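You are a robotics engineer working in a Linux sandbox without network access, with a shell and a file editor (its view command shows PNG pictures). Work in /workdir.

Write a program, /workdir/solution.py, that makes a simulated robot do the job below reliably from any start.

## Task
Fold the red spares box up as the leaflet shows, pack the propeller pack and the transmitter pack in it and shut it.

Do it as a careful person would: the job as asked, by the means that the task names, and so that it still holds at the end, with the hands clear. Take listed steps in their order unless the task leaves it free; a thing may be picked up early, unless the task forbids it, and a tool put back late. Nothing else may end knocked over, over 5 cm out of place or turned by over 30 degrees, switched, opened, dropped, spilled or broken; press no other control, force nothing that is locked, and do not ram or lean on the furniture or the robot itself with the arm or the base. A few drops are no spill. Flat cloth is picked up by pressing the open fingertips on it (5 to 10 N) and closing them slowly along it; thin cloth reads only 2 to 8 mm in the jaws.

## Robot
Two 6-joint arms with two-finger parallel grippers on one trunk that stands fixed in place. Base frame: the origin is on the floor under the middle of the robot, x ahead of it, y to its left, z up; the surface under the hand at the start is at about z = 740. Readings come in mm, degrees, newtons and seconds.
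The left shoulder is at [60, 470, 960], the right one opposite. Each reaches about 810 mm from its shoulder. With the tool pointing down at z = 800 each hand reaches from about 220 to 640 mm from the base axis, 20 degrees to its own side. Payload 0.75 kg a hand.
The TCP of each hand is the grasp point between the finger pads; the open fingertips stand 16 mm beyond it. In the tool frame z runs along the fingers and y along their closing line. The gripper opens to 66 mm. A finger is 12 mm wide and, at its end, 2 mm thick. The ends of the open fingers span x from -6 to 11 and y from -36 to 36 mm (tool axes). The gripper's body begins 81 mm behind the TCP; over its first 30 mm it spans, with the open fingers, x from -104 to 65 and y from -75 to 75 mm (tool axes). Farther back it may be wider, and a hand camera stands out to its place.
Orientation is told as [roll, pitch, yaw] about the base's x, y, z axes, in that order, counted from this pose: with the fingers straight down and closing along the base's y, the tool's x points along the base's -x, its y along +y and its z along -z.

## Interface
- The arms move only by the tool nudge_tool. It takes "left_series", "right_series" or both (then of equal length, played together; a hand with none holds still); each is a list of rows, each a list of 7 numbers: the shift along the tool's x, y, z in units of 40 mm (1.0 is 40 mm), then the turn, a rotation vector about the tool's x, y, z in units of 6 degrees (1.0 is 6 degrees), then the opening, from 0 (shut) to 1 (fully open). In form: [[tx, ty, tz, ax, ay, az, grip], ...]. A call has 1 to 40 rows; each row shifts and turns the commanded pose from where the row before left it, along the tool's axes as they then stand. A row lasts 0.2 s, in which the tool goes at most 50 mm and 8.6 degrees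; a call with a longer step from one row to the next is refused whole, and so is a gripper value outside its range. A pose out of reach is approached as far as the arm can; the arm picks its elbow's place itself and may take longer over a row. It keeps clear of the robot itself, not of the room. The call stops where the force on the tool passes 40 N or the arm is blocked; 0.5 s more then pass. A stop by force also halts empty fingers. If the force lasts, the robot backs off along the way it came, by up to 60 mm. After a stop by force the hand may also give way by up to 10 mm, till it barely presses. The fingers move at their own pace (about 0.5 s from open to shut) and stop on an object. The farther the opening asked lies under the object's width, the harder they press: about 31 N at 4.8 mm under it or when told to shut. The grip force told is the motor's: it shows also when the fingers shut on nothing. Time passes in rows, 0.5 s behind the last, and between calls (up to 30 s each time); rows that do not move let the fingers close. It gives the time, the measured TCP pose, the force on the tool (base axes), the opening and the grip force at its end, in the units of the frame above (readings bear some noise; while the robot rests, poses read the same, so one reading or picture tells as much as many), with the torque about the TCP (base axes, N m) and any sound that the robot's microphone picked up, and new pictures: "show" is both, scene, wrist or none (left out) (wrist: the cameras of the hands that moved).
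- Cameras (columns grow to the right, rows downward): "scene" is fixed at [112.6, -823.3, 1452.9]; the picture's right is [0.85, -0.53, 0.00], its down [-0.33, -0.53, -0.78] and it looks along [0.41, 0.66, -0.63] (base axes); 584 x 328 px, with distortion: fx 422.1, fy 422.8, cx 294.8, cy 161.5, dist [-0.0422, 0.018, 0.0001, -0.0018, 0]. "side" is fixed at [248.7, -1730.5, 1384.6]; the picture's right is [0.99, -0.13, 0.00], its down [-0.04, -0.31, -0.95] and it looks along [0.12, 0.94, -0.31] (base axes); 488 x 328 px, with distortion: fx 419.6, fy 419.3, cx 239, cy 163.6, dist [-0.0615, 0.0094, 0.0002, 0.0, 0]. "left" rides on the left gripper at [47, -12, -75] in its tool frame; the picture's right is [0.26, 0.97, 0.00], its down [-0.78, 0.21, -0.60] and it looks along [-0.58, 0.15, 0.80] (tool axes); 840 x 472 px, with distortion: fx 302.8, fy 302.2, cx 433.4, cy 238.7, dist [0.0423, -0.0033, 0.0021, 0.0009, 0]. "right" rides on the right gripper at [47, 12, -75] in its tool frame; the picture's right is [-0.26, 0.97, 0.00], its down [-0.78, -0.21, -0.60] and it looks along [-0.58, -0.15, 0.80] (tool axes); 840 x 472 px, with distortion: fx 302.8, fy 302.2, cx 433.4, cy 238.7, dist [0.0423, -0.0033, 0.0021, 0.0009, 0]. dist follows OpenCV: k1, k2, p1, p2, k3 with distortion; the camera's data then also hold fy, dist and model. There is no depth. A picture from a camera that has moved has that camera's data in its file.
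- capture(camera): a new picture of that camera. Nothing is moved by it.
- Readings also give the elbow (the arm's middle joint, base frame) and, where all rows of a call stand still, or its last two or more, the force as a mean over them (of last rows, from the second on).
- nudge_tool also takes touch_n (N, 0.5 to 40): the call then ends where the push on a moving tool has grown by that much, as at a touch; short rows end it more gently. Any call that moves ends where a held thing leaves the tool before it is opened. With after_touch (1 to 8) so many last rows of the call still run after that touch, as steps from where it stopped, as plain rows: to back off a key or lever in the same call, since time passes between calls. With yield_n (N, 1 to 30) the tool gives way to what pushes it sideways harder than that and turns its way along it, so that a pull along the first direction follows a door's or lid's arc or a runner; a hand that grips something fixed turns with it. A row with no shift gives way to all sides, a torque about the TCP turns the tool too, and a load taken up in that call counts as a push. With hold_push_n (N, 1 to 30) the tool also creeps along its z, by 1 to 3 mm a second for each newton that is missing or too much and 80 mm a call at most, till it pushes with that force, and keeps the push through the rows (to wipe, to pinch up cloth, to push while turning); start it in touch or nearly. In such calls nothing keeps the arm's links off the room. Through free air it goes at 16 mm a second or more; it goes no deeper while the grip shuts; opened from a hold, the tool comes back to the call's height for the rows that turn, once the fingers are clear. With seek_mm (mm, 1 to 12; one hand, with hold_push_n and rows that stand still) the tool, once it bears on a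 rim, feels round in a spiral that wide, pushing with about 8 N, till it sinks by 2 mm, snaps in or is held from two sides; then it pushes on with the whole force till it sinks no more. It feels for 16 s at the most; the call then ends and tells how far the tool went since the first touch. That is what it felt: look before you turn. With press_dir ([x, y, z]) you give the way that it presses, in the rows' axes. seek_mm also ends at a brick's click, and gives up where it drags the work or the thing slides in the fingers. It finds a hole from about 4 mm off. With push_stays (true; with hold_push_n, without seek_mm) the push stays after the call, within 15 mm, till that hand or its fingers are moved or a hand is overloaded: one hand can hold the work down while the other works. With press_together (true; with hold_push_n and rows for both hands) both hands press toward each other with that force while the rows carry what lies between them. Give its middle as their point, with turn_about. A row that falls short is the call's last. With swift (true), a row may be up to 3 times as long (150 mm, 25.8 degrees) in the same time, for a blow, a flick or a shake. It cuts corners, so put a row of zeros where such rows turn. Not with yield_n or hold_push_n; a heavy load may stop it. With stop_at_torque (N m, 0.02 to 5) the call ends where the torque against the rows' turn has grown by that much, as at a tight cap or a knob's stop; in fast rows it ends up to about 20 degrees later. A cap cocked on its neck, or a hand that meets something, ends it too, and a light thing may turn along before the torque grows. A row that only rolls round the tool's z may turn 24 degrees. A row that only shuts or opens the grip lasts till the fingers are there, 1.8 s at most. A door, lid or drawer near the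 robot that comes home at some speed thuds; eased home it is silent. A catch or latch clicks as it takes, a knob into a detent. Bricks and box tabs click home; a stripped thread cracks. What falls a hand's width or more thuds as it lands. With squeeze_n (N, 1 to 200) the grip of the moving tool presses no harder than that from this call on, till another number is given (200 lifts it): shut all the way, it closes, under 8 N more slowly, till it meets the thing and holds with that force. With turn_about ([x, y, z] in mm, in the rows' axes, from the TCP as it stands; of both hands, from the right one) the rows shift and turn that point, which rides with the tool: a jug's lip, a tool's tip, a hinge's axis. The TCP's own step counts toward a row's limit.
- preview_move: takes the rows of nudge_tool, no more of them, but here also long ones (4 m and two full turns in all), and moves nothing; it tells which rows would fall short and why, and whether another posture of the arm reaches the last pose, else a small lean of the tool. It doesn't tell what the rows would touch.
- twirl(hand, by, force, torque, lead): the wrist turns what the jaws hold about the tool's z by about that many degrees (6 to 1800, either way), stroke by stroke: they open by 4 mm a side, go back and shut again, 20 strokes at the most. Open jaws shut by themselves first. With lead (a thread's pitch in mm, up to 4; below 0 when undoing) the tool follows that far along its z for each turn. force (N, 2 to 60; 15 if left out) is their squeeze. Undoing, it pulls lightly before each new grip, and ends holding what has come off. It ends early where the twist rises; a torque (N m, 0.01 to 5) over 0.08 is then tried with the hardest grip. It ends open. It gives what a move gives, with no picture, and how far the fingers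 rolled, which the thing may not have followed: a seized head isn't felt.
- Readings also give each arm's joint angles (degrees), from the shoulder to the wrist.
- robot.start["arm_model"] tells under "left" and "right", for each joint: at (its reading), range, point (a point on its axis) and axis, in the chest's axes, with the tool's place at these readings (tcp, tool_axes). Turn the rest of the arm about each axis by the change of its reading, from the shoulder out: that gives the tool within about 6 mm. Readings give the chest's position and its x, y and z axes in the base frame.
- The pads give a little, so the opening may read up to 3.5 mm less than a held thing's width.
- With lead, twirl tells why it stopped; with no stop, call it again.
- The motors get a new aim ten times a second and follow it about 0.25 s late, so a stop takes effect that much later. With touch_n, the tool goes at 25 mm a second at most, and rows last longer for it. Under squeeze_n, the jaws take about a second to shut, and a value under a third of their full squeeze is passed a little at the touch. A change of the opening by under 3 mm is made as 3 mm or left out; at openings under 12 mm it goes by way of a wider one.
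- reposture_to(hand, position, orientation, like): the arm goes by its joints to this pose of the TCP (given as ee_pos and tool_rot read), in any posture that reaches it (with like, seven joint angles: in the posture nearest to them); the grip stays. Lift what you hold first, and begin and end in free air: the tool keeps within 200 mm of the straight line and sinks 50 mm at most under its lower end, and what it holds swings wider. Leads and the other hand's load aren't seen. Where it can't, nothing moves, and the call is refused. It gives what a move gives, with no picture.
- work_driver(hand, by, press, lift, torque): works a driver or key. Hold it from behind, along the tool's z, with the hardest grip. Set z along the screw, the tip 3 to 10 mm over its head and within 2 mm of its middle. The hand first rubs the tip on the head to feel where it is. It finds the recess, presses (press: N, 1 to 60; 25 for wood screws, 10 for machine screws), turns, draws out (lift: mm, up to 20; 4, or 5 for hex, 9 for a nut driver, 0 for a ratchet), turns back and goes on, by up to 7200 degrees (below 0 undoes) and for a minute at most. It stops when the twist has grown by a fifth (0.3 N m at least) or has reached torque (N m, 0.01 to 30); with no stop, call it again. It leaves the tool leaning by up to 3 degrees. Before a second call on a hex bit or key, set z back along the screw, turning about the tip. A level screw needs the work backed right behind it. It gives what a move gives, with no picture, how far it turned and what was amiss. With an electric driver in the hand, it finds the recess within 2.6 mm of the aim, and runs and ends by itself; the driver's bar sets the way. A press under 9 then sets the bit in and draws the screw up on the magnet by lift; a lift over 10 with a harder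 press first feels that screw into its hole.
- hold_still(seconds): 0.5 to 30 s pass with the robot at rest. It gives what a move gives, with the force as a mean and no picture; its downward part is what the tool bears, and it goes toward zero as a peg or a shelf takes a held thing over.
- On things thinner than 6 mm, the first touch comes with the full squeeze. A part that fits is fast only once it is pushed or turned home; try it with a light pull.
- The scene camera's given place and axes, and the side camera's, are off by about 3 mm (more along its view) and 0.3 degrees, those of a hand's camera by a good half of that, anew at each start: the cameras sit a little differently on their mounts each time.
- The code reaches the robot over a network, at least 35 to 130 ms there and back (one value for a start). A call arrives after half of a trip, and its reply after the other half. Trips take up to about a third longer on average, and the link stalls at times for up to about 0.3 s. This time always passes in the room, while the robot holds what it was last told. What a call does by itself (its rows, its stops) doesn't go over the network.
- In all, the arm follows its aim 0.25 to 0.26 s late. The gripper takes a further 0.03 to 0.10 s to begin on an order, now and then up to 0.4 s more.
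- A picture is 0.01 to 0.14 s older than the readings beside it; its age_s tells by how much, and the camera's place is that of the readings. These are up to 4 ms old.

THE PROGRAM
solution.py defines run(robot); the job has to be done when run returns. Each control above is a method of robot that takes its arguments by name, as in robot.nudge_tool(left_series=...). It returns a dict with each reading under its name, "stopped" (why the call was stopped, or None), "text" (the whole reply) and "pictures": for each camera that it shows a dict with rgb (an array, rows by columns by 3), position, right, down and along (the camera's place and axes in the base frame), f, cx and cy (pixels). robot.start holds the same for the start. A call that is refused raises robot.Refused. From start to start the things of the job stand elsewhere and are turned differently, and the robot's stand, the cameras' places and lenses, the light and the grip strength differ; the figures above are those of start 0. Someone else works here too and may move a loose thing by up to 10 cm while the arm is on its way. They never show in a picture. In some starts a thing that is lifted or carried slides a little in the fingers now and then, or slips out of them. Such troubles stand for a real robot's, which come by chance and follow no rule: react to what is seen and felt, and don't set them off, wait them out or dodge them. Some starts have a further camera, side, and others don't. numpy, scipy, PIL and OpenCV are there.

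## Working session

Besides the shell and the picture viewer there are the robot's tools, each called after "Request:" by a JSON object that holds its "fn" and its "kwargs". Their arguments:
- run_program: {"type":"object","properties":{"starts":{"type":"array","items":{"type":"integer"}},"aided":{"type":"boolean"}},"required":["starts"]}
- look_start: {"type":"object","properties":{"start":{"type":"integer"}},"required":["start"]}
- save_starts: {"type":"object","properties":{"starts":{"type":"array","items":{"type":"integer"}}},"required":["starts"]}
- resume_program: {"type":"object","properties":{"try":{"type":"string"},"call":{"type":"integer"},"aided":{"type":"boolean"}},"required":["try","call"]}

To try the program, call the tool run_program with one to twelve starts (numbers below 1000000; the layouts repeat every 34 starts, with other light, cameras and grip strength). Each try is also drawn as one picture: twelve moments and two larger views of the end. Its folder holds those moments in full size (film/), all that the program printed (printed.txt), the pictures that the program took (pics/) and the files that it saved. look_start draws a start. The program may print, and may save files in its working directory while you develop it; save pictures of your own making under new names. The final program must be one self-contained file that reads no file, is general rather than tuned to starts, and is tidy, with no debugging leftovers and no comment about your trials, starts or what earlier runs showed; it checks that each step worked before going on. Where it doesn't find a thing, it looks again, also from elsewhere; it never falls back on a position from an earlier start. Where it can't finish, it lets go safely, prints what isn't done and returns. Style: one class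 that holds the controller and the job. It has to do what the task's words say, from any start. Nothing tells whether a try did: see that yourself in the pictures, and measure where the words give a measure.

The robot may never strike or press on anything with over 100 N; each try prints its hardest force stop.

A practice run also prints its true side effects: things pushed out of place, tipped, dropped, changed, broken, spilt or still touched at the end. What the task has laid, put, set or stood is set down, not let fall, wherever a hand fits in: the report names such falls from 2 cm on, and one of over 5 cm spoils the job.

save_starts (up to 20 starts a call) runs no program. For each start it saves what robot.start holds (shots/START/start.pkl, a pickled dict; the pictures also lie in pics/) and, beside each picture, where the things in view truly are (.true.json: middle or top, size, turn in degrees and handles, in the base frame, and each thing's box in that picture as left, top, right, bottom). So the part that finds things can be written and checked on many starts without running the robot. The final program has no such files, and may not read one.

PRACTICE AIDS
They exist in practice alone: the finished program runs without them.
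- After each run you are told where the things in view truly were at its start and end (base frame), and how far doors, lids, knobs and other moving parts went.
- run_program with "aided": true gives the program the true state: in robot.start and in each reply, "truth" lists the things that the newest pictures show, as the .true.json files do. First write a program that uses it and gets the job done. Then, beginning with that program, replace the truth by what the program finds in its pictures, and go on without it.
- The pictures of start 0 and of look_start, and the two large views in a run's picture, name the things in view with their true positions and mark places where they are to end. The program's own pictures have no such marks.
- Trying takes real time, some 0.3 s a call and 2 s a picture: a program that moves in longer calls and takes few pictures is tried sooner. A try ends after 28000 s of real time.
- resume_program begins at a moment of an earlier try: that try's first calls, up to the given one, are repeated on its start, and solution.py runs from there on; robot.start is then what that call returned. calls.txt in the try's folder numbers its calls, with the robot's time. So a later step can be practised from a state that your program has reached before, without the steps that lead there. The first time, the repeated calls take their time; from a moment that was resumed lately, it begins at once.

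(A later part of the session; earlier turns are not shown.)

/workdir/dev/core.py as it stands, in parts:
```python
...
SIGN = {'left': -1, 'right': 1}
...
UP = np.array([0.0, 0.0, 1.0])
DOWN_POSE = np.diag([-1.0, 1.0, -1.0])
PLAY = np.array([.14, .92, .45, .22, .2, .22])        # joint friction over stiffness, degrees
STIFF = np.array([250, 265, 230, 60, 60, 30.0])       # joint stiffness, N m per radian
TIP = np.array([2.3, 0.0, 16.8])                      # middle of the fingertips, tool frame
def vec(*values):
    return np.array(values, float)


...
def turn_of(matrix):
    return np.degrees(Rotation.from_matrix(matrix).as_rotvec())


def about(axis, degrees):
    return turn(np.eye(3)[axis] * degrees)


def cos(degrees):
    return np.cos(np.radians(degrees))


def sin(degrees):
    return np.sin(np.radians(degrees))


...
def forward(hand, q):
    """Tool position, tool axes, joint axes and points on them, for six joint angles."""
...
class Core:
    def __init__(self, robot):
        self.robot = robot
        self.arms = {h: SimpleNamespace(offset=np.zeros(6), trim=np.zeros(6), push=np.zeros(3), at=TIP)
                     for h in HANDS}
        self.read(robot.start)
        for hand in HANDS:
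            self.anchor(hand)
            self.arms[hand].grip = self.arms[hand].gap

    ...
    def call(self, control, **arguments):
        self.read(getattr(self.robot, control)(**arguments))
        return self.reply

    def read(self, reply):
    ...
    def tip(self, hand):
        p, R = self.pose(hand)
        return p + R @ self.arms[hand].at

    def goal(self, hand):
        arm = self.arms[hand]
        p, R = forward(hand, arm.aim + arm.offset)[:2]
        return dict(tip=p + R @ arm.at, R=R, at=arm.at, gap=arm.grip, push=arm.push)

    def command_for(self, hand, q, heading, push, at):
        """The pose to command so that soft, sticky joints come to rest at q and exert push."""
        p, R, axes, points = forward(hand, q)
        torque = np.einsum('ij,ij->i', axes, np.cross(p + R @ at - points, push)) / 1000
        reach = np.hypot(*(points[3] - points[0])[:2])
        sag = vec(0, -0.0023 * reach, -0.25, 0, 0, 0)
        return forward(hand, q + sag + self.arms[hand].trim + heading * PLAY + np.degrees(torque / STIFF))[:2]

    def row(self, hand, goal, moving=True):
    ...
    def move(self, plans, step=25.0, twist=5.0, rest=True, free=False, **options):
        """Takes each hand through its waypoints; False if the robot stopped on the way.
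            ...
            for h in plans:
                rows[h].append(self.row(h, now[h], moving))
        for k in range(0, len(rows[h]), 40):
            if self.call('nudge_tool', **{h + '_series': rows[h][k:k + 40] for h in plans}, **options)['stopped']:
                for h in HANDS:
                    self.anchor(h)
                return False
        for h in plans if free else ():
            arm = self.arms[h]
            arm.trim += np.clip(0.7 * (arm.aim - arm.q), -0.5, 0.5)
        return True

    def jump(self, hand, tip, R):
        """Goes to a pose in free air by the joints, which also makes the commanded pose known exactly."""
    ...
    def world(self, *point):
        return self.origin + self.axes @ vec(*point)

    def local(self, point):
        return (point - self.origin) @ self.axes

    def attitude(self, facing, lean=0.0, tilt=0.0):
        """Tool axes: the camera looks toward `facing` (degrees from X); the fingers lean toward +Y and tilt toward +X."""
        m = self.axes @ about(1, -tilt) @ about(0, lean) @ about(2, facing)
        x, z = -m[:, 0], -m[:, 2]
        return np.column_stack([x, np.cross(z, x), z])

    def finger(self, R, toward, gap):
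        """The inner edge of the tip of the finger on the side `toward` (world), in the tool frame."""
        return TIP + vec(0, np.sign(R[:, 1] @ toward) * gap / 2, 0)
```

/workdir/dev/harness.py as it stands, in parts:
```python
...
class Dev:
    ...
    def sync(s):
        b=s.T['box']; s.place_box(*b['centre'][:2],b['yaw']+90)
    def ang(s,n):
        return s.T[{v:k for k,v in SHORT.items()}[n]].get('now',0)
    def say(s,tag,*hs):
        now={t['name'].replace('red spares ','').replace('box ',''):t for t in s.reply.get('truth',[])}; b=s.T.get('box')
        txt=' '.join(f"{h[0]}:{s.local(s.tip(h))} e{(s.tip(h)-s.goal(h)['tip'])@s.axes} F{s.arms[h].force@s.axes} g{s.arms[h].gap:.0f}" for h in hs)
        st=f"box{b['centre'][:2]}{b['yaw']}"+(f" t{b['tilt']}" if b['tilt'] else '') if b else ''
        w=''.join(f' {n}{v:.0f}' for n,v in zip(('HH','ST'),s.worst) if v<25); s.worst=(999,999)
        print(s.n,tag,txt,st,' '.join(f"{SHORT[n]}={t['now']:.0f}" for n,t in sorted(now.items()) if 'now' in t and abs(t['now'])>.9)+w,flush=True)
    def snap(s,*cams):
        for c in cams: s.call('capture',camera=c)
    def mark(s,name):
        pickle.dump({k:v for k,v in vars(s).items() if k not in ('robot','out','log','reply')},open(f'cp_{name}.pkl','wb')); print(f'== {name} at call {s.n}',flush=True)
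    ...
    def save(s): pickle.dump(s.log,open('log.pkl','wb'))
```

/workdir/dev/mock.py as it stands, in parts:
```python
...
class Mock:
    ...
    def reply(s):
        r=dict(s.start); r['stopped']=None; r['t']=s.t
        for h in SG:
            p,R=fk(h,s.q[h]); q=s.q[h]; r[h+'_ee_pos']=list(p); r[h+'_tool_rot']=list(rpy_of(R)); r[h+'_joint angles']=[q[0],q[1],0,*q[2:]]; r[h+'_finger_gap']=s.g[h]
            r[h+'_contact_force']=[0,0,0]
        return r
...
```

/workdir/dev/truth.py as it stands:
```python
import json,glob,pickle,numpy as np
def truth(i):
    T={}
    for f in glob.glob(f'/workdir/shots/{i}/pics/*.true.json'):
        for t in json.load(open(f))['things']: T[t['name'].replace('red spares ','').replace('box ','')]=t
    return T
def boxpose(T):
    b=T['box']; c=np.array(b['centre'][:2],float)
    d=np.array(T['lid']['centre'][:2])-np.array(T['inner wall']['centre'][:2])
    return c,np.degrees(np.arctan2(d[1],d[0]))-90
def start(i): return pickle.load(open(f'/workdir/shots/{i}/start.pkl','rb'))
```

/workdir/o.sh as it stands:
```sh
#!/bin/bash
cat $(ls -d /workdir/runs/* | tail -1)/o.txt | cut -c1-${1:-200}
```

```bash
cd /workdir && cat > /tmp/i3.py <<'E'
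import sys,glob; sys.path.insert(0,'/workdir/dev')
from core import *
import pickle
np.set_printoptions(suppress=True,precision=2,linewidth=200)
def load(h,q):
    p,R,ax,pt=forward(h,q); r=lambda x:np.dot((x-pt[0])[:2],[np.cos(np.radians(SIGN[h]*q[0])),np.sin(np.radians(SIGN[h]*q[0]))])
    return r(pt[2]),r(pt[3]),r(p)
A=[];E=[]
for f in sorted(glob.glob('runs/*/D.pkl')):
  for d in pickle.load(open(f,'rb')):
    if d[3]<2: A.append((d[0],d[1],np.sign(d[2]),d[4],d[3]))
X=np.array([load(a[0],a[3]) for a in A]); sg=np.array([a[2] for a in A]); e=np.array([a[1]-a[3] for a in A])
G=(.4*X[:,0]+.35*(.7*X[:,0]+.3*X[:,1])+.42*(.25*X[:,0]+.75*X[:,1])+.12*(.75*X[:,1]+.25*X[:,2])+.85*(.475*X[:,1]+.525*X[:,2]))*9.81e-3
fit=np.zeros_like(e)
for j in range(6):
    M=np.c_[sg[:,j],np.ones(len(A))]
    if j==1: M=np.c_[M,G,G*sg[:,j]]
    if j==2: M=np.c_[M,(X[:,1]-X[:,0])/300,(X[:,2]-X[:,1])/200,sg[:,j]*(X[:,1]-X[:,0])/300]
    if j==4: M=np.c_[M,(X[:,2]-X[:,1])/200]
    c=np.linalg.lstsq(M,e[:,j],rcond=None)[0]; fit[:,j]=M@c; print(j,c.round(3),np.std(e[:,j]-fit[:,j]).round(3))
err=[]
for a,f in zip(A,fit):
    p0,R0=forward(a[0],a[1]-f)[:2]; p1,R1=forward(a[0],a[3])[:2]; d=p1+R1@TIP-p0-R0@TIP; az=SIGN[a[0]]*a[1][0]
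    err.append(np.r_[about(2,az).T@d,turn_of(R1@R0.T)])
err=np.array(err); print('std',err.std(0),'p95',np.percentile(abs(err),95,0))
for lo,hi in ((0,400),(400,480),(480,550),(550,700)):
    m=(X[:,1]>lo)&(X[:,1]<=hi); print(lo,hi,m.sum(),err[m].mean(0),err[m].std(0))
print(np.c_[err[:24],sg[:24]])
print(np.linalg.lstsq(np.c_[X,np.ones(len(X))],G,rcond=None)[0]*100)
E
python3 /tmp/i3.py
```

```text
0 [0.13 0.07] 0.121
1 [ 0.45  0.04 -0.18  0.08] 0.216
2 [ 0.6  -0.38  0.01  1.   -0.2 ] 0.278
3 [0.15 0.11] 0.175
4 [ 0.22 -0.03 -0.69] 0.238
5 [ 0.18 -0.01] 0.212
std [0.88 0.86 1.5  0.16 0.17 0.15] p95 [1.68 1.81 2.44 0.33 0.34 0.28]
0 400 96 [-0.04  0.18  0.05  0.04  0.    0.01] [0.87 0.89 0.96 0.14 0.15 0.17]
400 480 96 [-0.01  0.44 -0.05  0.07  0.01 -0.02] [0.86 0.84 1.23 0.13 0.16 0.15]
480 550 96 [ 0.03  0.54 -0.18  0.04  0.03  0.03] [0.81 0.79 1.66 0.18 0.17 0.14]
550 700 48 [ 0.05  0.59  0.24  0.06 -0.    0.  ] [1.04 0.86 2.28 0.21 0.21 0.13]
[[-0.93  0.36  0.14  0.23 -0.02  0.14  1.    1.   -1.   -1.    1.    1.  ]
 [ 0.66  0.05  0.76  0.22 -0.04  0.01  1.    1.   -1.   -1.    1.    1.  ]
 [-1.2  -0.12 -1.06 -0.01 -0.   -0.05 -1.   -1.    1.    1.   -1.   -1.  ]
 [ 0.62  1.08  0.07 -0.07 -0.02  0.22 -1.   -1.    1.    1.   -1.   -1.  ]
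 [ 0.15  0.19 -1.23  0.13  0.07  0.21  1.    1.   -1.   -1.    1.    1.  ]
 [ 0.18  1.14  0.01 -0.08  0.16  0.01  1.    1.   -1.   -1.    1.    1.  ]
 [-0.53 -0.19 -0.92  0.28  0.09 -0.39 -1.   -1.    1.    1.   -1.   -1.  ]
 [ 0.36  0.97 -1.31  0.03  0.28  0.04 -1.   -1.    1.    1.   -1.   -1.  ]
 [-1.14 -2.1  -1.   -0.1   0.24 -0.18  1.   -1.   -1.    1.   -1.   -1.  ]
 [ 0.2  -0.11 -1.69 -0.02  0.16  0.12  1.   -1.   -1.    1.   -1.   -1.  ]
 [ 0.34 -0.82 -0.15 -0.24 -0.   -0.16 -1.    1.    1.   -1.    1.    1.  ]
 [-0.1   2.57  1.5   0.28 -0.02  0.33 -1.    1.    1.   -1.    1.    1.  ]
 [-0.43 -0.53 -1.99  0.16  0.06 -0.02  1.   -1.   -1.    1.   -1.   -1.  ]
 [-0.61  0.97 -0.2   0.15 -0.09  0.21  1.   -1.   -1.    1.   -1.   -1.  ]
 [-0.68  0.32 -1.5   0.06  0.26  0.14 -1.    1.    1.   -1.    1.    1.  ]
 [-0.41  1.4   0.42  0.07 -0.1  -0.05 -1.    1.    1.   -1.    1.    1.  ]
 [-0.18 -0.17 -1.44 -0.05  0.4  -0.02 -1.    1.   -1.   -1.   -1.    1.  ]
 [-1.43  0.79 -5.32 -0.2   0.32 -0.1  -1.    1.   -1.   -1.   -1.    1.  ]
 [ 1.02  1.39 -1.48  0.38 -0.08 -0.08  1.   -1.    1.    1.    1.   -1.  ]
 [-0.46  2.6   1.56  0.28 -0.12  0.16  1.   -1.    1.    1.    1.   -1.  ]
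 [-1.05  0.98 -1.28 -0.07  0.1  -0.12 -1.    1.   -1.   -1.   -1.    1.  ]
 [-0.46  0.    1.72  0.23  0.08  0.02 -1.    1.   -1.   -1.   -1.    1.  ]
 [ 1.28  0.93 -1.59  0.26 -0.15  0.02  1.   -1.    1.    1.    1.   -1.  ]
 [ 0.02  0.62 -0.34  0.02  0.12 -0.23  1.   -1.    1.    1.    1.   -1.  ]]
[0.74 0.9  0.47 0.  ]
```

```bash
cd /workdir && python3 dev/ident.py; python3 -c "
import pickle;s=pickle.load(open('shots/17/start.pkl','rb'))
for k,v in s['arm_model']['right'].items(): print(k,str(v)[:900])
print([k for k in s])"
```

```text
left 101 101
0 K 589 deg/Nm grav [0.    0.033] res 0.071 tau range [-1.143 -0.183  0.597  1.259] G [0. 0.]
1 K 319 deg/Nm grav [-0.003 -0.332] res 0.312 tau range [-1.631 -0.622  1.066  2.462] G [ 3.75  10.409]
2 K 438 deg/Nm grav [ 0.352 -1.437] res 0.157 tau range [-3.369 -1.816  2.208  4.581] G [3.607 4.403]
3 K 592 deg/Nm grav [-0.526  0.1  ] res 0.112 tau range [-0.418 -0.143  0.151  0.242] G [-0.569  0.267]
4 K -1908 deg/Nm grav [-0.953  0.08 ] res 0.122 tau range [-2.403 -0.883  1.171  3.374] G [-0.189  0.438]
5 K -116 deg/Nm grav [ 1.042 -0.078] res 0.227 tau range [-0.074 -0.041  0.038  0.064] G [-0.017  0.042]
right 101 101
0 K 932 deg/Nm grav [ 0.   -0.02] res 0.171 tau range [-0.75  -0.291  0.285  1.063] G [0. 0.]
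1 K -2918 deg/Nm grav [-0.126  0.576] res 0.493 tau range [-1.37  -0.655  1.238  2.023] G [3.699 8.884]
2 K 339 deg/Nm grav [-0.061  0.09 ] res 0.276 tau range [-2.84  -1.618  2.723  3.817] G [3.475 4.136]
3 K 321 deg/Nm grav [-0.05  -0.125] res 0.204 tau range [-0.249 -0.148  0.108  0.334] G [-0.357  0.313]
4 K -566 deg/Nm grav [-0.142 -0.082] res 0.255 tau range [-1.797 -0.883  1.724  2.574] G [-0.065  0.331]
5 K 26 deg/Nm grav [2.209 0.008] res 0.179 tau range [-0.076 -0.035  0.034  0.046] G [-0.026  0.033]
at [61.78, 25.9, 0.0, 75.45, 0.04, 79.5, 61.68]
range [[-175.0, 175.0], [-104.0, 70.0], [0.0, 0.0], [2.0, 178.0], [-175.0, 175.0], [-105.0, 126.0], [-175.0, 175.0]]
point [[60.0, -470.0, -48.1], [60.0, -470.0, 0.0], [60.0, -470.0, 0.0], [147.3, -307.3, 243.9], [240.0, -134.5, 204.5], [286.3, -48.2, 184.9], [285.5, -49.5, 80.1]]
axis [[0.0, 0.0, 1.0], [-0.8812, 0.4728, 0.0], [0.0, 0.0, 0.0], [-0.8812, 0.4728, 0.0], [0.4635, 0.864, -0.1967], [-0.8811, 0.4729, 0.0007], [-0.0076, -0.0126, -0.9999]]
slides [False, False, False, False, False, False, False]
tcp [284.9, -50.7, -14.9]
tool_axes [[-1.0, -0.0009, 0.0068], [-0.001, 0.9999, -0.0126], [-0.0068, -0.0126, -0.9999]]
['stopped', 'text', 't', 'left_ee_pos', 'left_tool_rot', 'left_contact_force', 'left_torque', 'left_finger_gap', 'left_grip_force', 'left_joint angles', 'left_elbow', 'right_ee_pos', 'right_tool_rot', 'right_contact_force', 'right_torque', 'right_finger_gap', 'right_grip_force', 'right_joint angles', 'right_elbow', 'chest position', 'chest axes', 'pictures', 'arm_model']
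```

```bash
cd /workdir && python3 - <<'E'
s=open('dev/core.py').read()
s=s.replace("""PLAY = np.array([.14, .92, .45, .22, .2, .22])        # joint friction over stiffness, degrees
""","""PLAY = np.array([.13, .45, .39, .16, .22, .18])       # joint friction over stiffness, degrees
PLAY_LOADED = np.array([0, .08, 0, 0, 0, 0])          # its growth per N m of gravity load
SAG = np.array([0, .175, .085, .5, .6, .5])           # degrees per N m of gravity load
""")
s=s.replace("trim=np.zeros(6), push","trim=np.zeros(3), push")
s=s.replace("""        reach = np.hypot(*(points[3] - points[0])[:2])
        sag = vec(0, -0.0023 * reach, -0.25, 0, 0, 0)
        return forward(hand, q + sag + self.arms[hand].trim + heading * PLAY + np.degrees(torque / STIFF))[:2]
""","""        links = [(1, .8, (points[1] + points[2]) / 2), (2, .77, .45 * points[2] + .55 * points[3]),
                 (5, .97, points[3] + 98 * R[:, 2] - 9 * R[:, 0])]
        load = sum(np.einsum('ij,ij->i', axes, np.cross(centre - points, -9.81e-3 * mass * UP)) * (np.arange(6) <= last)
                   for last, mass, centre in links)
        play = PLAY + PLAY_LOADED * np.abs(load)
        p, R = forward(hand, q - SAG * load + heading * play + np.degrees(torque / STIFF))[:2]
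        return p + self.arms[hand].trim, R
""")
s=s.replace("""            arm = self.arms[h]
            arm.trim += np.clip(0.7 * (arm.aim - arm.q), -0.5, 0.5)
""","""            self.arms[h].trim += np.clip(0.4 * (now[h]['tip'] - self.tip(h)), -1.5, 1.5)
""")
open('dev/core.py','w').write(s)
E
cat > solution.py <<'E'
import sys; sys.path.insert(0,'/workdir/dev')
from harness import *
class J(Dev,Core):
    def hold(s,h,X,Y,lean=30,force=12):
        f=1 if h==s.front else -1; R=s.attitude(90*f,lean*f); low=TIP+vec(5,0,0)
        s.move({h:[dict(tip=s.world(X,Y,70),R=R,at=low,gap=66),dict(tip=s.world(X,Y,12))]},free=True)
        s.move({h:[dict(tip=s.world(X,Y,3)),dict(push=-force*UP)]},step=5)
    def away(s,h):
        g=s.goal(h); s.move({h:[dict(push=0*UP),dict(tip=g['tip']+70*UP)]})
    def pinch(s,h,sx,Y,HX=86.5,L=51.2,top=48):
        n=sx*s.axes[:,0]; f=1 if h==s.front else -1; A=lambda t:s.attitude(90*f,0,t*sx)
        O=lambda r,z:s.world(sx*(HX+r),Y,z); out=lambda g:s.finger(A(0),n,g); inn=lambda g:s.finger(A(0),-n,g)
        s.move({h:[dict(tip=O(L+5,60),R=A(-6),at=out(66),gap=66),dict(tip=O(L+5,8))]},free=True); s.say('over',h)
        s.move({h:[dict(tip=O(L+5,-1)),dict(push=-2*UP)]},step=4,rest=False); s.say('touch',h)
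        z=s.local(s.tip(h))[2]
        s.move({h:[dict(tip=O(L-2,z))]},step=3,rest=False); s.say('slide',h); s.sync()
        s.move({h:[dict(tip=O(L-1,z),R=A(-4),push=-5*UP),dict(R=A(-2.6),push=-9*UP,gap=62,at=out(62))]},squeeze_n=6,rest=False); s.say('ramp',h); print('   grip',s.reply[h+'_grip_force'])
        for t,g in ((-1,58),(3,54),(10,50),(20,48),(30,46),(40,44),(top,42)):
            real=s.arms[h].gap; I=O(L-1-real,z+2.8) if t<5 else I
            s.move({h:dict(tip=I,at=inn(real),R=A(t),push=-12*UP,gap=g)},twist=2,rest=False); s.say(f'tilt{t}',h); print('   grip',s.reply[h+'_grip_force'])
        s.snap('scene',h)
        s.move({h:dict(gap=66,push=0*UP)}); s.say('open',h)
        s.move({h:dict(tip=I+70*UP,R=A(0))}); s.say('up',h); s.sync()
    def fold(s,h,sx,Y,name,HX=86.5,L=51.2):
        n=sx*s.axes[:,0]; f=1 if h==s.front else -1; A=lambda t:s.attitude(90*f,0,t*sx)
        O=lambda r,z:s.world(sx*(HX+r),Y,z); inn=lambda g:s.finger(A(0),-n,g)
        s.move({h:[dict(tip=O(-10,60),R=A(0),at=inn(66),gap=66),dict(tip=O(-10,10))]},free=True)
        s.move({h:[dict(tip=O(-10,2)),dict(push=-10*UP)]},step=4,rest=False); s.say('touch',h)
        for t,g in ((0,48),(10,44),(20,38),(25,30),(25,20),(25,10),(25,0)):
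            s.move({h:dict(tip=O(-min(10,g/3+1.5),2.8),at=inn(g),R=A(t),gap=g)},twist=2,rest=False); s.say(f't{t}g{g}',h); print('   grip',s.reply[h+'_grip_force'])
        s.snap('scene',h)
        s.move({h:dict(R=A(0),gap=40,push=0*UP,tip=O(0,8),at=TIP)}); s.say('open',h)
        s.move({h:dict(tip=O(0,80))}); s.say('up',h); s.sync()
def run(robot):
    s=J(robot); s.sync()
    s.arms['right'].offset=vec(0.18,0.7,-1.05,-1.22,1.43,1.84); s.arms['left'].offset=vec(-1.3,-0.81,0.9,3.93,-0.41,2.3)
    F,B=s.front,s.back
    s.jump(F,s.world(0,-250,150),s.attitude(90,25)); s.jump(B,s.world(0,100,150),s.attitude(-90,-25)); s.say('home',F,B)
    s.hold(B,0,20,force=6,lean=10); t=s.goal(B)['tip']; s.move({B:dict(tip=t+[-5,-80,0])},step=8); s.away(B); s.sync(); s.say('slid',B); s.mark('slid')
    s.pinch(B,-1,30); s.mark('lifted'); s.fold(B,-1,30,'ls'); s.call('hold_still',seconds=10); s.say('later'); s.save()
E
python3 dev/mock.py 17
```

```text
ok left [32.  9. 86.  0. 85. 32.] [32.  9. 86.  0. 85. 32.]
ok right [ 44.  19.  26. -69.  36. -60.] [ 62.  71. 100.  23.  91.  62.]
```

Request:
{"fn": "run_program", "kwargs": {"starts": [17], "aided": true}}

```text
start 17: the program ran to its end; ended at 66 s after 35 calls; force stops 1, the hardest at 40 N; side effects: none; picture: runs/018_start17/film.png
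truly, at the start (base frame, mm): red spares box middle [361.0, -15.0, 741.0], turned 180.0 degrees; propeller pack middle [392.0, 272.0, 749.0], turned -150.0 degrees; red spares box inside top [361.0, -17.0, 743.0], turned 180.0 degrees; transmitter pack middle [654.0, 157.0, 749.0], turned 97.0 degrees; red spares box right side middle [249.0, -15.0, 741.0], turned to 0.0 degrees (shut 90.0, open 0.0); red spares box right back ear middle [249.0, -122.0, 741.0], turned to 0.0 degrees (shut 90.0, open 0.0); red spares box back wall middle [361.0, -122.0, 741.0], turned to -0.0 degrees (shut 90.0, open 0.0); red spares box right front ear middle [249.0, 93.0, 741.0], turned to -0.0 degrees (shut 90.0, open 0.0); red spares box front wall middle [361.0, 92.0, 741.0], turned to -0.0 degrees (shut 90.0, open 0.0); red spares box right lid wing middle [259.0, -227.0, 741.0], turned to 0.0 degrees (shut 90.0, open 0.0); red spares box lid middle [361.0, -224.0, 741.0], turned to 0.0 degrees (shut 90.0, open 0.0); red spares box wall top middle [361.0, 121.0, 741.0], turned to -0.0 degrees (shut 90.0, open 0.0); red spares box left side middle [473.0, -15.0, 741.0], turned to 0.0 degrees (shut 90.0, open 0.0); red spares box left back ear middle [473.0, -122.0, 741.0], turned to 0.0 degrees (shut 90.0, open 0.0); red spares box inner wall middle [361.0, 150.0, 741.0], turned to -0.0 degrees (shut 90.0, open 0.0); red spares box left front ear middle [473.0, 92.0, 741.0], turned to -0.0 degrees (shut 90.0, open 0.0)
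truly, at the end (base frame, mm): red spares box middle [347.0, -63.0, 741.0], turned 179.0 degrees; propeller pack middle [392.0, 272.0, 749.0], turned -150.0 degrees; red spares box inside top [347.0, -65.0, 743.0], turned 179.0 degrees; transmitter pack middle [654.0, 157.0, 749.0], turned 97.0 degrees; red spares box left side middle [459.0, -64.0, 742.0], turned to 0.2 degrees (shut 90.0, open 0.0); red spares box left back ear middle [458.0, -171.0, 742.0], turned to 0.3 degrees (shut 90.0, open 0.0); red spares box back wall middle [346.0, -171.0, 742.0], turned to 0.0 degrees (shut 90.0, open 0.0); red spares box left front ear middle [460.0, 43.0, 742.0], turned to 0.2 degrees (shut 90.0, open 0.0); red spares box front wall middle [348.0, 44.0, 742.0], turned to 0.1 degrees (shut 90.0, open 0.0); red spares box wall top middle [349.0, 73.0, 742.0], turned to -0.0 degrees (shut 90.0, open 0.0); red spares box inner wall middle [349.0, 101.0, 742.0], turned to 0.0 degrees (shut 90.0, open 0.0); red spares box left lid wing middle [447.0, -277.0, 742.0], turned to 0.1 degrees (shut 90.0, open 0.0); red spares box right side middle [235.0, -62.0, 742.0], turned to 0.1 degrees (shut 90.0, open 0.0); red spares box lid middle [345.0, -273.0, 742.0], turned to -0.0 degrees (shut 90.0, open 0.0); red spares box right back ear middle [234.0, -169.0, 742.0], turned to 0.2 degrees (shut 90.0, open 0.0); leaflet middle [678.0, -168.0, 873.0], turned -93.0 degrees
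truly, parts that move: red spares box right side turns from 90 (shut) to 0 (open) degrees: 0 at the start, 0 to 0.1 on the way, 0.1 at the end; red spares box right back ear turns from 90 (shut) to 0 (open) degrees: 0 at the start, 0 to 0.2 on the way, 0.2 at the end; red spares box back wall turns from 90 (shut) to 0 (open) degrees: -0 at the start, -0 to 0.1 on the way, 0 at the end; red spares box right front ear turns from 90 (shut) to 0 (open) degrees: -0 at the start, -0 to 0.2 on the way, 0.2 at the end; red spares box front wall turns from 90 (shut) to 0 (open) degrees: -0 at the start, -0 to 0.1 on the way, 0.1 at the end; red spares box right lid wing turns from 90 (shut) to 0 (open) degrees: 0 at the start, 0 to 0 on the way, 0 at the end; red spares box lid turns from 90 (shut) to 0 (open) degrees: 0 at the start, -0.1 to 0 on the way, -0 at the end; red spares box wall top turns from 90 (shut) to 0 (open) degrees: -0 at the start, -0 to -0 on the way, -0 at the end
```

```bash
cd /workdir && ./o.sh
```

```text
2 home l:[  -0.3 -249.9  146. ] e[-0.3  0.1 -4. ] F[-6.8  2.8 -1. ] g66 r:[  0.5  98.7 144.7] e[ 0.5 -1.3 -5.3] F[-6.4 -7.2 -0.2] g66 box[361.0, -15.0]180.0 
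6 slid r:[-0.  54.4 74.2] e[-1.  -1.6  1.2] F[-1.  -1.7  0.1] g66 box[358.0, -59.0]179.0 
== slid at call 6
7 over r:[-142.8   27.9   10.6] e[-0.1 -2.1  2.6] F[-2.2 -2.5 -0.3] g66 box[358.0, -59.0]179.0 
8 touch r:[-142.5   28.8   -2. ] e[ 0.2 -1.2 -1. ] F[-9.  -9.3 10.8] g66 box[358.0, -59.0]179.0 
9 slide r:[-136.9   30.5   -1.8] e[-1.2  0.5  0.2] F[-12.8 -11.7  -3.5] g66 box[357.0, -59.0]179.0 
10 ramp r:[-135.5   30.4   -1.7] e[1.2 0.4 0.3] F[-12.1 -11.    2.4] g63 box[356.0, -59.0]179.0 
   grip 0.4
11 tilt-1 r:[-73.3  30.8   1. ] e[0.4 0.8 0.2] F[0.3 0.3 2.1] g58 box[354.0, -59.0]179.0 ls=1
   grip 4.3
12 tilt3 r:[-75.8  30.6   0.8] e[2.4 0.6 0. ] F[-6.6 -6.8  7.6] g58 box[354.0, -59.0]179.0 ls=5
   grip 4.0
13 tilt10 r:[-74.   30.7   0.6] e[ 4.2  0.7 -0.2] F[-7.3 -7.1  5.6] g51 box[355.0, -59.0]179.0 
   grip 0.0
14 tilt20 r:[-77.1  30.3   1.2] e[1.1 0.3 0.4] F[-7.9 -9.5  4.7] g48 box[356.0, -59.0]179.0 
   grip 0.1
15 tilt30 r:[-78.2  30.2   2.1] e[-0.   0.2  1.3] F[-8.2 -9.   4.1] g47 box[356.0, -59.0]179.0 
   grip 0.1
16 tilt40 r:[-77.6  30.    1. ] e[0.6 0.  0.2] F[-2.4 -2.6 14.6] g43 box[356.0, -59.0]179.0 
   grip 0.0
17 tilt48 r:[-78.8  30.    2.8] e[-0.6  0.   2. ] F[-3.1 -3.2 14.6] g43 box[356.0, -59.0]179.0 
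   grip 0.0
20 open r:[-84.2  30.3  10.8] e[-6.   0.3 10. ] F[-1.2 -0.3  6.9] g65 box[354.0, -60.0]179.0 
21 up r:[-77.5  29.8  70. ] e[ 0.7 -0.2 -0.8] F[ 1.4  2.2 -1.1] g66 box[348.0, -61.0]180.0 
== lifted at call 21
23 touch r:[-76.2  30.5   0.7] e[ 0.3  0.5 -1.3] F[-4.  -3.2 13.8] g66 box[348.0, -61.0]180.0 
24 t0g48 r:[-74.9  32.    1. ] e[ 1.6  2.  -1.8] F[-4.7 -4.   0.9] g48 box[344.0, -62.0]180.0 
   grip 0.4
25 t10g44 r:[-75.6  32.1   1.5] e[ 0.9  2.1 -1.3] F[-9.  -9.   2.3] g45 box[344.0, -63.0]180.0 
   grip 0.0
26 t20g38 r:[-76.1  32.4   1.9] e[ 0.4  2.4 -0.9] F[-9.5 -9.   2.8] g38 box[345.0, -63.0]180.0 
   grip 0.0
27 t25g30 r:[-77.4  32.6   2.5] e[-0.9  2.6 -0.3] F[-7.1 -8.7  3.2] g32 box[345.0, -63.0]179.0 
   grip 0.1
28 t25g20 r:[-78.3  33.1   2.4] e[ 0.   3.1 -0.4] F[-3.2 -2.1  6.3] g21 box[346.0, -64.0]179.0 
   grip 0.1
29 t25g10 r:[-80.2  33.4   1.9] e[ 1.5  3.4 -0.9] F[-1.  -1.8 16.3] g11 box[347.0, -64.0]179.0 
   grip 0.1
   ! STOP 30 stopped in row 1 (right hand): the force on the tool passed its limit at 40 N (the readings are from after the stop); the commanded pose is now the measured one
30 t25g0 r:[-84.1  33.2   2.1] e[0. 0. 0.] F[-0.9  0.1  3.3] g0 box[352.0, -63.0]179.0 
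   grip 0.1
33 open r:[-88.6  25.9  19.2] e[-2.1 -4.1 11.2] F[-4.  -3.9 -0.8] g40 box[347.0, -63.0]179.0 
34 up r:[-87.5  28.5  91.9] e[-1.  -1.5 11.9] F[-1.4 -2.2 -0.4] g40 box[347.0, -63.0]179.0 
35 later  box[347.0, -63.0]179.0 
```

```bash
cd /workdir && cat > solution.py <<'E'
import sys; sys.path.insert(0,'/workdir/dev')
from harness import *
class J(Dev,Core):
    def G(s,h): return f"{s.arms[h].gap:.1f}/{s.reply[h+'_grip_force']}"
    def pinch(s,h,sx,Y,t0,P,S,HX=86.5,L=51.2):
        n=sx*s.axes[:,0]; f=1 if h==s.front else -1; A=lambda t:s.attitude(90*f,0,t*sx)
        O=lambda r,z:s.world(sx*(HX+r),Y,z); out=lambda g:s.finger(A(0),n,g); inn=lambda g:s.finger(A(0),-n,g)
        s.move({h:[dict(tip=O(L+5,15),R=A(-5),at=out(66),gap=66),dict(tip=O(L+5,6))]},free=True)
        s.move({h:[dict(tip=O(L+5,-2)),dict(push=-1*UP)]},step=4,rest=False)
        z=s.local(s.tip(h))[2]
        s.move({h:[dict(tip=O(L-2,z)),dict(R=A(t0),push=-P*UP)]},step=3); s.sync(); z2=s.local(s.tip(h))[2]; tq=s.reply[h+'_torque']
        s.move({h:dict(gap=58,at=out(58),tip=O(L,z))},squeeze_n=S); o=f't0={t0} P={P} S={S} z{z:.1f},{z2:.1f} grip {s.G(h)} ls{s.ang("ls")}'
        real=s.arms[h].gap; I=O(L-real,z+2.8)
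        for t in (3,10,18):
            s.move({h:dict(tip=I,at=inn(real),R=A(t),gap=52)},twist=3,rest=False); o+=f' | {s.G(h)} {s.ang("ls")}'
        s.move({h:[dict(gap=66,at=inn(66),push=0*UP),dict(tip=I+15*UP,R=A(0))]}); s.sync(); print(o,s.T['box']['centre'],s.T['box']['yaw'])
def run(robot):
    s=J(robot); s.load('018','slid'); B=s.back; h=B
    for t in (-3,0,3):
        for P in (5,15):
            s.move({h:[dict(tip=s.world(0,30,12),R=s.attitude(-90,0,t),at=TIP,gap=66),dict(tip=s.world(0,30,8))]},free=True,squeeze_n=200)
            s.move({h:[dict(tip=s.world(0,30,1)),dict(push=-P*UP)]},step=4); z=s.local(s.tip(h))[2]; F=s.arms[h].force
            s.move({h:dict(gap=56)}); print('mu',t,P,f'z{z:.1f}',F,s.G(h),s.T['box']['centre']); s.move({h:[dict(push=0*UP),dict(tip=s.world(0,30,12))]}); s.sync()
    for t0,P,S in ((-3.2,12,8),(-2.6,12,8),(-2,12,8),(-2.6,20,14),(-2,20,14),(-1.4,20,14)):
        s.pinch(B,-1,40,t0,P,S)
    s.save()
E
```

```text
(no output)
```

Request:
{"fn": "resume_program", "kwargs": {"try": "runs/018_start17", "call": 6, "aided": true}}

```text
start 17: the program ran to its end; ended at 143 s after 72 calls; force stops 0; side effects: none; picture: runs/019_start17/film.png
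truly, at the start (base frame, mm): red spares box middle [361.0, -15.0, 741.0], turned 180.0 degrees; propeller pack middle [392.0, 272.0, 749.0], turned -150.0 degrees; red spares box inside top [361.0, -17.0, 743.0], turned 180.0 degrees; transmitter pack middle [654.0, 157.0, 749.0], turned 97.0 degrees; red spares box right side middle [249.0, -15.0, 741.0], turned to 0.0 degrees (shut 90.0, open 0.0); red spares box right back ear middle [249.0, -122.0, 741.0], turned to 0.0 degrees (shut 90.0, open 0.0); red spares box back wall middle [361.0, -122.0, 741.0], turned to -0.0 degrees (shut 90.0, open 0.0); red spares box right front ear middle [249.0, 93.0, 741.0], turned to -0.0 degrees (shut 90.0, open 0.0); red spares box front wall middle [361.0, 92.0, 741.0], turned to -0.0 degrees (shut 90.0, open 0.0); red spares box right lid wing middle [259.0, -227.0, 741.0], turned to 0.0 degrees (shut 90.0, open 0.0); red spares box lid middle [361.0, -224.0, 741.0], turned to 0.0 degrees (shut 90.0, open 0.0); red spares box wall top middle [361.0, 121.0, 741.0], turned to -0.0 degrees (shut 90.0, open 0.0); red spares box left side middle [473.0, -15.0, 741.0], turned to 0.0 degrees (shut 90.0, open 0.0); red spares box left back ear middle [473.0, -122.0, 741.0], turned to 0.0 degrees (shut 90.0, open 0.0); red spares box inner wall middle [361.0, 150.0, 741.0], turned to -0.0 degrees (shut 90.0, open 0.0); red spares box left front ear middle [473.0, 92.0, 741.0], turned to -0.0 degrees (shut 90.0, open 0.0)
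truly, at the end (base frame, mm): red spares box middle [320.0, -61.0, 741.0], turned 178.0 degrees; propeller pack middle [392.0, 272.0, 749.0], turned -150.0 degrees; red spares box inside top [320.0, -62.0, 743.0], turned 178.0 degrees; transmitter pack middle [654.0, 157.0, 749.0], turned 97.0 degrees; red spares box left side middle [432.0, -65.0, 745.0], turned to 7.6 degrees (shut 90.0, open 0.0); red spares box left back ear middle [428.0, -172.0, 745.0], turned to 0.2 degrees (shut 90.0, open 0.0); red spares box back wall middle [316.0, -168.0, 741.0], turned to 0.0 degrees (shut 90.0, open 0.0); red spares box left front ear middle [437.0, 42.0, 745.0], turned to 0.3 degrees (shut 90.0, open 0.0); red spares box left lid wing middle [413.0, -277.0, 742.0], turned to 0.0 degrees (shut 90.0, open 0.0); red spares box front wall middle [325.0, 47.0, 742.0], turned to 0.3 degrees (shut 90.0, open 0.0); red spares box wall top middle [326.0, 75.0, 742.0], turned to -0.1 degrees (shut 90.0, open 0.0); red spares box lid middle [312.0, -270.0, 741.0], turned to -0.0 degrees (shut 90.0, open 0.0); red spares box inner wall middle [327.0, 104.0, 742.0], turned to -0.0 degrees (shut 90.0, open 0.0); red spares box right side middle [208.0, -56.0, 742.0], turned to 0.2 degrees (shut 90.0, open 0.0); red spares box right back ear middle [204.0, -163.0, 742.0], turned to 0.2 degrees (shut 90.0, open 0.0); leaflet middle [678.0, -168.0, 873.0], turned -93.0 degrees
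truly, parts that move: red spares box right side turns from 90 (shut) to 0 (open) degrees: 0 at the start, 0 to 0.2 on the way, 0.2 at the end; red spares box right back ear turns from 90 (shut) to 0 (open) degrees: 0 at the start, 0 to 0.2 on the way, 0.2 at the end; red spares box back wall turns from 90 (shut) to 0 (open) degrees: -0 at the start, -0 to 0.2 on the way, 0 at the end; red spares box right front ear turns from 90 (shut) to 0 (open) degrees: -0 at the start, -0 to 0.3 on the way, 0.3 at the end; red spares box front wall turns from 90 (shut) to 0 (open) degrees: -0 at the start, -0 to 0.4 on the way, 0.3 at the end; red spares box right lid wing turns from 90 (shut) to 0 (open) degrees: 0 at the start, 0 to 0 on the way, 0 at the end; red spares box lid turns from 90 (shut) to 0 (open) degrees: 0 at the start, -0.2 to 0 on the way, -0 at the end; red spares box wall top turns from 90 (shut) to 0 (open) degrees: -0 at the start, -0.1 to -0 on the way, -0.1 at the end
```

```bash
cd /workdir && ./o.sh
```

```text
mu -3 5 z2.8 [-3.4 -4.1  4.5] 56.2/0.3 [359.0, -58.0, 741.0]
mu -3 15 z2.9 [ 0.5  1.2 11.6] 55.8/0.1 [362.0, -58.0, 741.0]
mu 0 5 z1.2 [-5.9 -6.7  1.3] 55.8/0.0 [363.0, -58.0, 741.0]
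mu 0 15 z1.1 [-0.2  1.1  9.2] 57.5/3.9 [363.0, -58.0, 741.0]
mu 3 5 z2.9 [2.7 2.4 5.6] 56.0/0.5 [361.0, -58.0, 741.0]
mu 3 15 z2.5 [ 2.4  3.3 12.5] 56.0/0.6 [357.0, -59.0, 741.0]
t0=-3.2 P=12 S=8 z-1.8,-1.9 grip 59.5/0.0 ls-0.0 | 55.2/6.9 4.9 | 53.0/0.1 0.0 | 52.8/0.0 0.0 [350.0, -60.0, 741.0] 179.0
t0=-2.6 P=12 S=8 z-2.0,-1.9 grip 58.2/0.0 ls0.2 | 53.8/4.6 4.4 | 52.5/0.0 0.4 | 52.2/0.1 0.4 [344.0, -59.0, 741.0] 180.0
t0=-2 P=12 S=8 z-1.8,-1.8 grip 63.8/7.3 ls0.3 | 61.5/5.8 6.7 | 59.5/0.0 0.0 | 53.5/0.0 0.0 [340.0, -61.0, 741.0] 179.0
t0=-2.6 P=20 S=14 z-1.5,-2.3 grip 58.0/1.8 ls0.2 | 54.0/8.1 6.2 | 53.8/7.0 13.9 | 53.5/5.8 22.3 [335.0, -60.0, 741.0] 179.0
t0=-2 P=20 S=14 z-1.8,-2.0 grip 59.2/5.7 ls4.4 | 53.0/4.6 10.8 | 52.8/3.7 18.0 | 52.2/0.0 5.6 [328.0, -61.0, 741.0] 179.0
t0=-1.4 P=20 S=14 z-1.9,-1.4 grip 62.5/12.3 ls6.1 | 55.5/6.6 12.3 | 55.0/5.6 20.0 | 54.5/3.5 28.4 [320.0, -61.0, 741.0] 178.0
```

```bash
cd /workdir && cat > solution.py <<'E'
import sys; sys.path.insert(0,'/workdir/dev')
from harness import *
class J(Dev,Core):
    def G(s,h): return f"{s.arms[h].gap:.1f}/{s.reply[h+'_grip_force']}"
    def pinch(s,h,sx,Y,name,t0=-1.7,P=20,S=9,HX=86.5,L=51.2):
        n=sx*s.axes[:,0]; f=1 if h==s.front else -1; A=lambda t:s.attitude(90*f,0,t*sx)
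        O=lambda r,z:s.world(sx*(HX+r),Y,z); out=lambda g:s.finger(A(0),n,g); inn=lambda g:s.finger(A(0),-n,g)
        s.move({h:[dict(tip=O(L+5,25),R=A(-5),at=out(66),gap=66),dict(tip=O(L+5,6))]},free=True)
        s.move({h:[dict(tip=O(L+5,-2)),dict(push=-1*UP)]},step=4,rest=False)
        z=s.local(s.tip(h))[2]
        s.move({h:[dict(tip=O(L-2,z)),dict(R=A(t0),push=-P*UP)]},step=3); s.sync(); z2=s.local(s.tip(h))[2]
        s.move({h:dict(gap=58,at=out(63),tip=O(L,z))},squeeze_n=S); o=f't0={t0} P={P} S={S} z{z:.1f},{z2:.1f} grip {s.G(h)} {s.ang(name)}'
        real=s.arms[h].gap; I=O(L-real,z+2.8)
        for t in (10,20,35,50):
            s.move({h:dict(tip=I,at=inn(real),R=A(t),gap=48)},twist=3,rest=False); o+=f' | {s.G(h)} {s.ang(name)} F{s.arms[h].force}'
        s.snap('scene')
        s.move({h:[dict(gap=66),dict(at=inn(66),push=0*UP),dict(tip=I+20*UP),dict(tip=I+50*UP,R=A(0))]}); s.sync(); print(o,'rest',s.ang(name),s.T['box']['centre'],s.T['box']['yaw'])
    def fold(s,h,sx,Y,name,path,HX=86.5,L=51.2):
        n=sx*s.axes[:,0]; f=1 if h==s.front else -1; A=lambda t:s.attitude(90*f,0,t*sx)
        O=lambda r,z:s.world(sx*(HX+r),Y,z); inn=lambda g:s.finger(A(0),-n,g)
        s.move({h:[dict(tip=O(-10,60),R=A(0),at=inn(66),gap=66),dict(tip=O(-10,10))]},free=True)
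        s.move({h:[dict(tip=O(-10,1)),dict(push=-14*UP)]},step=4,rest=False); o=''
        for t,g in path:
            s.move({h:dict(tip=O(-min(10,g/3+1.5),1),at=inn(g),R=A(t),gap=g)},twist=3,rest=False,squeeze_n=12); o+=f' | t{t}g{g} {s.G(h)} {s.ang(name)}'
        s.snap('scene')
        s.move({h:[dict(push=0*UP),dict(R=A(0),gap=66,tip=O(10,10),at=TIP),dict(tip=O(10,80))]}); s.sync(); print(o,'rest',s.ang(name),s.T['box']['centre'],s.T['box']['yaw'])
def run(robot):
    s=J(robot); s.load('018','slid'); B=s.back
    s.pinch(B,-1,40,'ls'); s.mark('lifted')
    s.fold(B,-1,40,'ls',((0,52),(0,48),(8,45),(16,41),(24,36),(24,28),(24,20)))
    s.fold(B,-1,40,'ls',((0,30),(0,20),(0,10),(0,3)))
    s.fold(B,-1,40,'ls',((0,10),(15,5),(30,3)))
    s.fold(B,-1,40,'ls',((0,10),(30,5),(45,3)))
    s.call('hold_still',seconds=20); s.say('later'); s.save()
E
```

```text
(no output)
```

Request:
{"fn": "resume_program", "kwargs": {"try": "runs/018_start17", "call": 6, "aided": true}}

```text
start 17: the program ran to its end; ended at 111 s after 44 calls; force stops 0; side effects: none; picture: runs/020_start17/film.png
truly, at the start (base frame, mm): red spares box middle [361.0, -15.0, 741.0], turned 180.0 degrees; propeller pack middle [392.0, 272.0, 749.0], turned -150.0 degrees; red spares box inside top [361.0, -17.0, 743.0], turned 180.0 degrees; transmitter pack middle [654.0, 157.0, 749.0], turned 97.0 degrees; red spares box right side middle [249.0, -15.0, 741.0], turned to 0.0 degrees (shut 90.0, open 0.0); red spares box right back ear middle [249.0, -122.0, 741.0], turned to 0.0 degrees (shut 90.0, open 0.0); red spares box back wall middle [361.0, -122.0, 741.0], turned to -0.0 degrees (shut 90.0, open 0.0); red spares box right front ear middle [249.0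, 93.0, 741.0], turned to -0.0 degrees (shut 90.0, open 0.0); red spares box front wall middle [361.0, 92.0, 741.0], turned to -0.0 degrees (shut 90.0, open 0.0); red spares box right lid wing middle [259.0, -227.0, 741.0], turned to 0.0 degrees (shut 90.0, open 0.0); red spares box lid middle [361.0, -224.0, 741.0], turned to 0.0 degrees (shut 90.0, open 0.0); red spares box wall top middle [361.0, 121.0, 741.0], turned to -0.0 degrees (shut 90.0, open 0.0); red spares box left side middle [473.0, -15.0, 741.0], turned to 0.0 degrees (shut 90.0, open 0.0); red spares box left back ear middle [473.0, -122.0, 741.0], turned to 0.0 degrees (shut 90.0, open 0.0); red spares box inner wall middle [361.0, 150.0, 741.0], turned to -0.0 degrees (shut 90.0, open 0.0); red spares box left front ear middle [473.0, 92.0, 741.0], turned to -0.0 degrees (shut 90.0, open 0.0)
truly, at the end (base frame, mm): red spares box middle [301.0, -63.0, 741.0], turned -179.0 degrees; propeller pack middle [392.0, 272.0, 749.0], turned -150.0 degrees; red spares box inside top [301.0, -65.0, 743.0], turned -179.0 degrees; transmitter pack middle [654.0, 157.0, 749.0], turned 97.0 degrees; red spares box left side middle [408.0, -61.0, 757.0], turned to 36.0 degrees (shut 90.0, open 0.0); red spares box left back ear middle [411.0, -168.0, 757.0], turned to 0.0 degrees (shut 90.0, open 0.0); red spares box left front ear middle [406.0, 46.0, 757.0], turned to 0.2 degrees (shut 90.0, open 0.0); red spares box back wall middle [304.0, -171.0, 742.0], turned to 0.0 degrees (shut 90.0, open 0.0); red spares box left lid wing middle [407.0, -274.0, 742.0], turned to 0.6 degrees (shut 90.0, open 0.0); red spares box front wall middle [299.0, 44.0, 742.0], turned to 0.2 degrees (shut 90.0, open 0.0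); red spares box inner wall middle [298.0, 101.0, 742.0], turned to 0.1 degrees (shut 90.0, open 0.0); red spares box wall top middle [298.0, 73.0, 742.0], turned to 0.1 degrees (shut 90.0, open 0.0); red spares box lid middle [306.0, -273.0, 742.0], turned to 0.0 degrees (shut 90.0, open 0.0); red spares box right side middle [189.0, -66.0, 742.0], turned to 0.3 degrees (shut 90.0, open 0.0); red spares box right back ear middle [192.0, -173.0, 742.0], turned to 0.2 degrees (shut 90.0, open 0.0); leaflet middle [678.0, -168.0, 873.0], turned -93.0 degrees
truly, parts that move: red spares box right side turns from 90 (shut) to 0 (open) degrees: 0 at the start, 0 to 0.3 on the way, 0.3 at the end; red spares box right back ear turns from 90 (shut) to 0 (open) degrees: 0 at the start, -0.3 to 0.2 on the way, 0.2 at the end; red spares box back wall turns from 90 (shut) to 0 (open) degrees: -0 at the start, -1.7 to 0.4 on the way, 0 at the end; red spares box right front ear turns from 90 (shut) to 0 (open) degrees: -0 at the start, -0 to 0.4 on the way, 0.3 at the end; red spares box front wall turns from 90 (shut) to 0 (open) degrees: -0 at the start, -0 to 0.3 on the way, 0.2 at the end; red spares box right lid wing turns from 90 (shut) to 0 (open) degrees: 0 at the start, 0 to 0 on the way, 0 at the end; red spares box lid turns from 90 (shut) to 0 (open) degrees: 0 at the start, -0.6 to 0.4 on the way, 0 at the end; red spares box wall top turns from 90 (shut) to 0 (open) degrees: -0 at the start, -0 to 0.1 on the way, 0.1 at the end
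```

```bash
cd /workdir && ./o.sh 400
```

```text
t0=-1.7 P=20 S=9 z-2.0,-1.9 grip 65.5/8.8 0.1 | 64.8/6.3 15.4 F[9.9 9.1 9.7] | 63.2/6.6 28.6 F[10.2  9.4  8.9] | 48.2/0.1 15.0 F[2.7 3.5 4.2] | 46.8/0.0 15.0 F[ 0.9  3.  19.7] rest 15.0 [388.0, -58.0, 859.0] 179.0
== lifted at call 16
 | t0g52 53.2/0.1 16.6 | t0g48 47.5/2.0 16.5 | t8g45 47.0/8.2 24.3 | t16g41 46.2/9.7 32.9 | t24g36 46.0/10.2 40.8 | t24g28 46.0/9.5 41.0 | t24g20 46.0/9.6 41.1 rest 19.2 [367.0, -57.0, 741.0] 180.0
 | t0g30 52.8/7.4 20.0 | t0g20 45.8/9.0 20.9 | t0g10 45.5/9.8 21.0 | t0g3 45.2/10.3 21.0 rest 20.1 [343.0, -60.0, 741.0] 180.0
 | t0g10 52.8/2.9 20.9 | t15g5 45.0/9.8 36.6 | t30g3 44.5/9.8 52.3 rest 24.3 [320.0, -62.0, 741.0] -179.0
 | t0g10 53.0/5.2 24.9 | t30g5 43.0/9.8 55.2 | t45g3 42.5/9.8 71.0 rest 36.0 [301.0, -63.0, 741.0] -179.0
50 later  box[301.0, -63.0]-179.0 ls=36
```

```bash
cd /workdir && cat > solution.py <<'E'
import sys; sys.path.insert(0,'/workdir/dev')
from harness import *
class J(Dev,Core):
    def hold(s,h,X,Y,lean=30,force=12,gap=66):
        f=1 if h==s.front else -1; R=s.attitude(90*f,lean*f); low=TIP+vec(5,0,0)
        s.move({h:[dict(tip=s.world(X,Y,90),R=R,at=low,gap=gap),dict(tip=s.world(X,Y,12))]},free=True)
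        s.move({h:[dict(tip=s.world(X,Y,3)),dict(push=-force*UP)]},step=5)
def run(robot):
    s=J(robot); s.sync()
    s.arms['right'].offset=vec(0.18,0.7,-1.05,-1.22,1.43,1.84); s.arms['left'].offset=vec(-1.3,-0.81,0.9,3.93,-0.41,2.3)
    F,B=s.front,s.back
    s.jump(F,s.world(0,-200,150),s.attitude(90,25)); s.jump(B,s.world(-100,60,100),s.attitude(-90,-15))
    s.hold(F,30,-60,lean=40,force=14,gap=50); s.say('hold',F)
    h=B; n=-s.axes[:,0]; H=s.world(-86.5,45,1.4); R=s.attitude(-90,-15,10)
    def P(th,r,t=0): return H+r*(n*cos(th)+UP*sin(th))+t*(n*sin(th)-UP*cos(th))
    def W(th):
        g=np.interp(th,[50,100],[50,20]); e=P(th,np.interp(th,[70,100],[51.2,42]),1.4)-UP*np.interp(th,[70,100],[12,0])
        return dict(tip=e,gap=g,at=s.finger(R,n,g),R=R)
    w=W(36); s.move({h:[dict(w,tip=w['tip']+8*n+40*UP),dict(tip=w['tip']+8*n)]},free=True,squeeze_n=200); s.say('under',h)
    now=36
    for top,wait in ((75,0),(75,20),(90,0),(110,0),(110,0),(110,20),(125,0),(140,0),(155,0),(170,0),(170,20)):
        s.move({h:[W(t) for t in np.linspace(now,top,int((top-now)/8)+2)]},step=8); a=s.ang('ls'); s.say(f'push{top}',h)
        if wait: s.call('hold_still',seconds=wait)
        now=max(30,top*.4); s.move({h:[W(t) for t in np.linspace(top,now,int((top-now)/8)+2)]},step=8); print('      ',wait,a,'->',s.ang('ls'))
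    s.snap('scene'); s.call('hold_still',seconds=20); s.say('later'); s.save()
E
tail -3 runs/020_start17/calls.txt | cut -c1-150
```

```text
48 85.5 s capture
49 90.0 s nudge_tool
50 110.6 s hold_still
```

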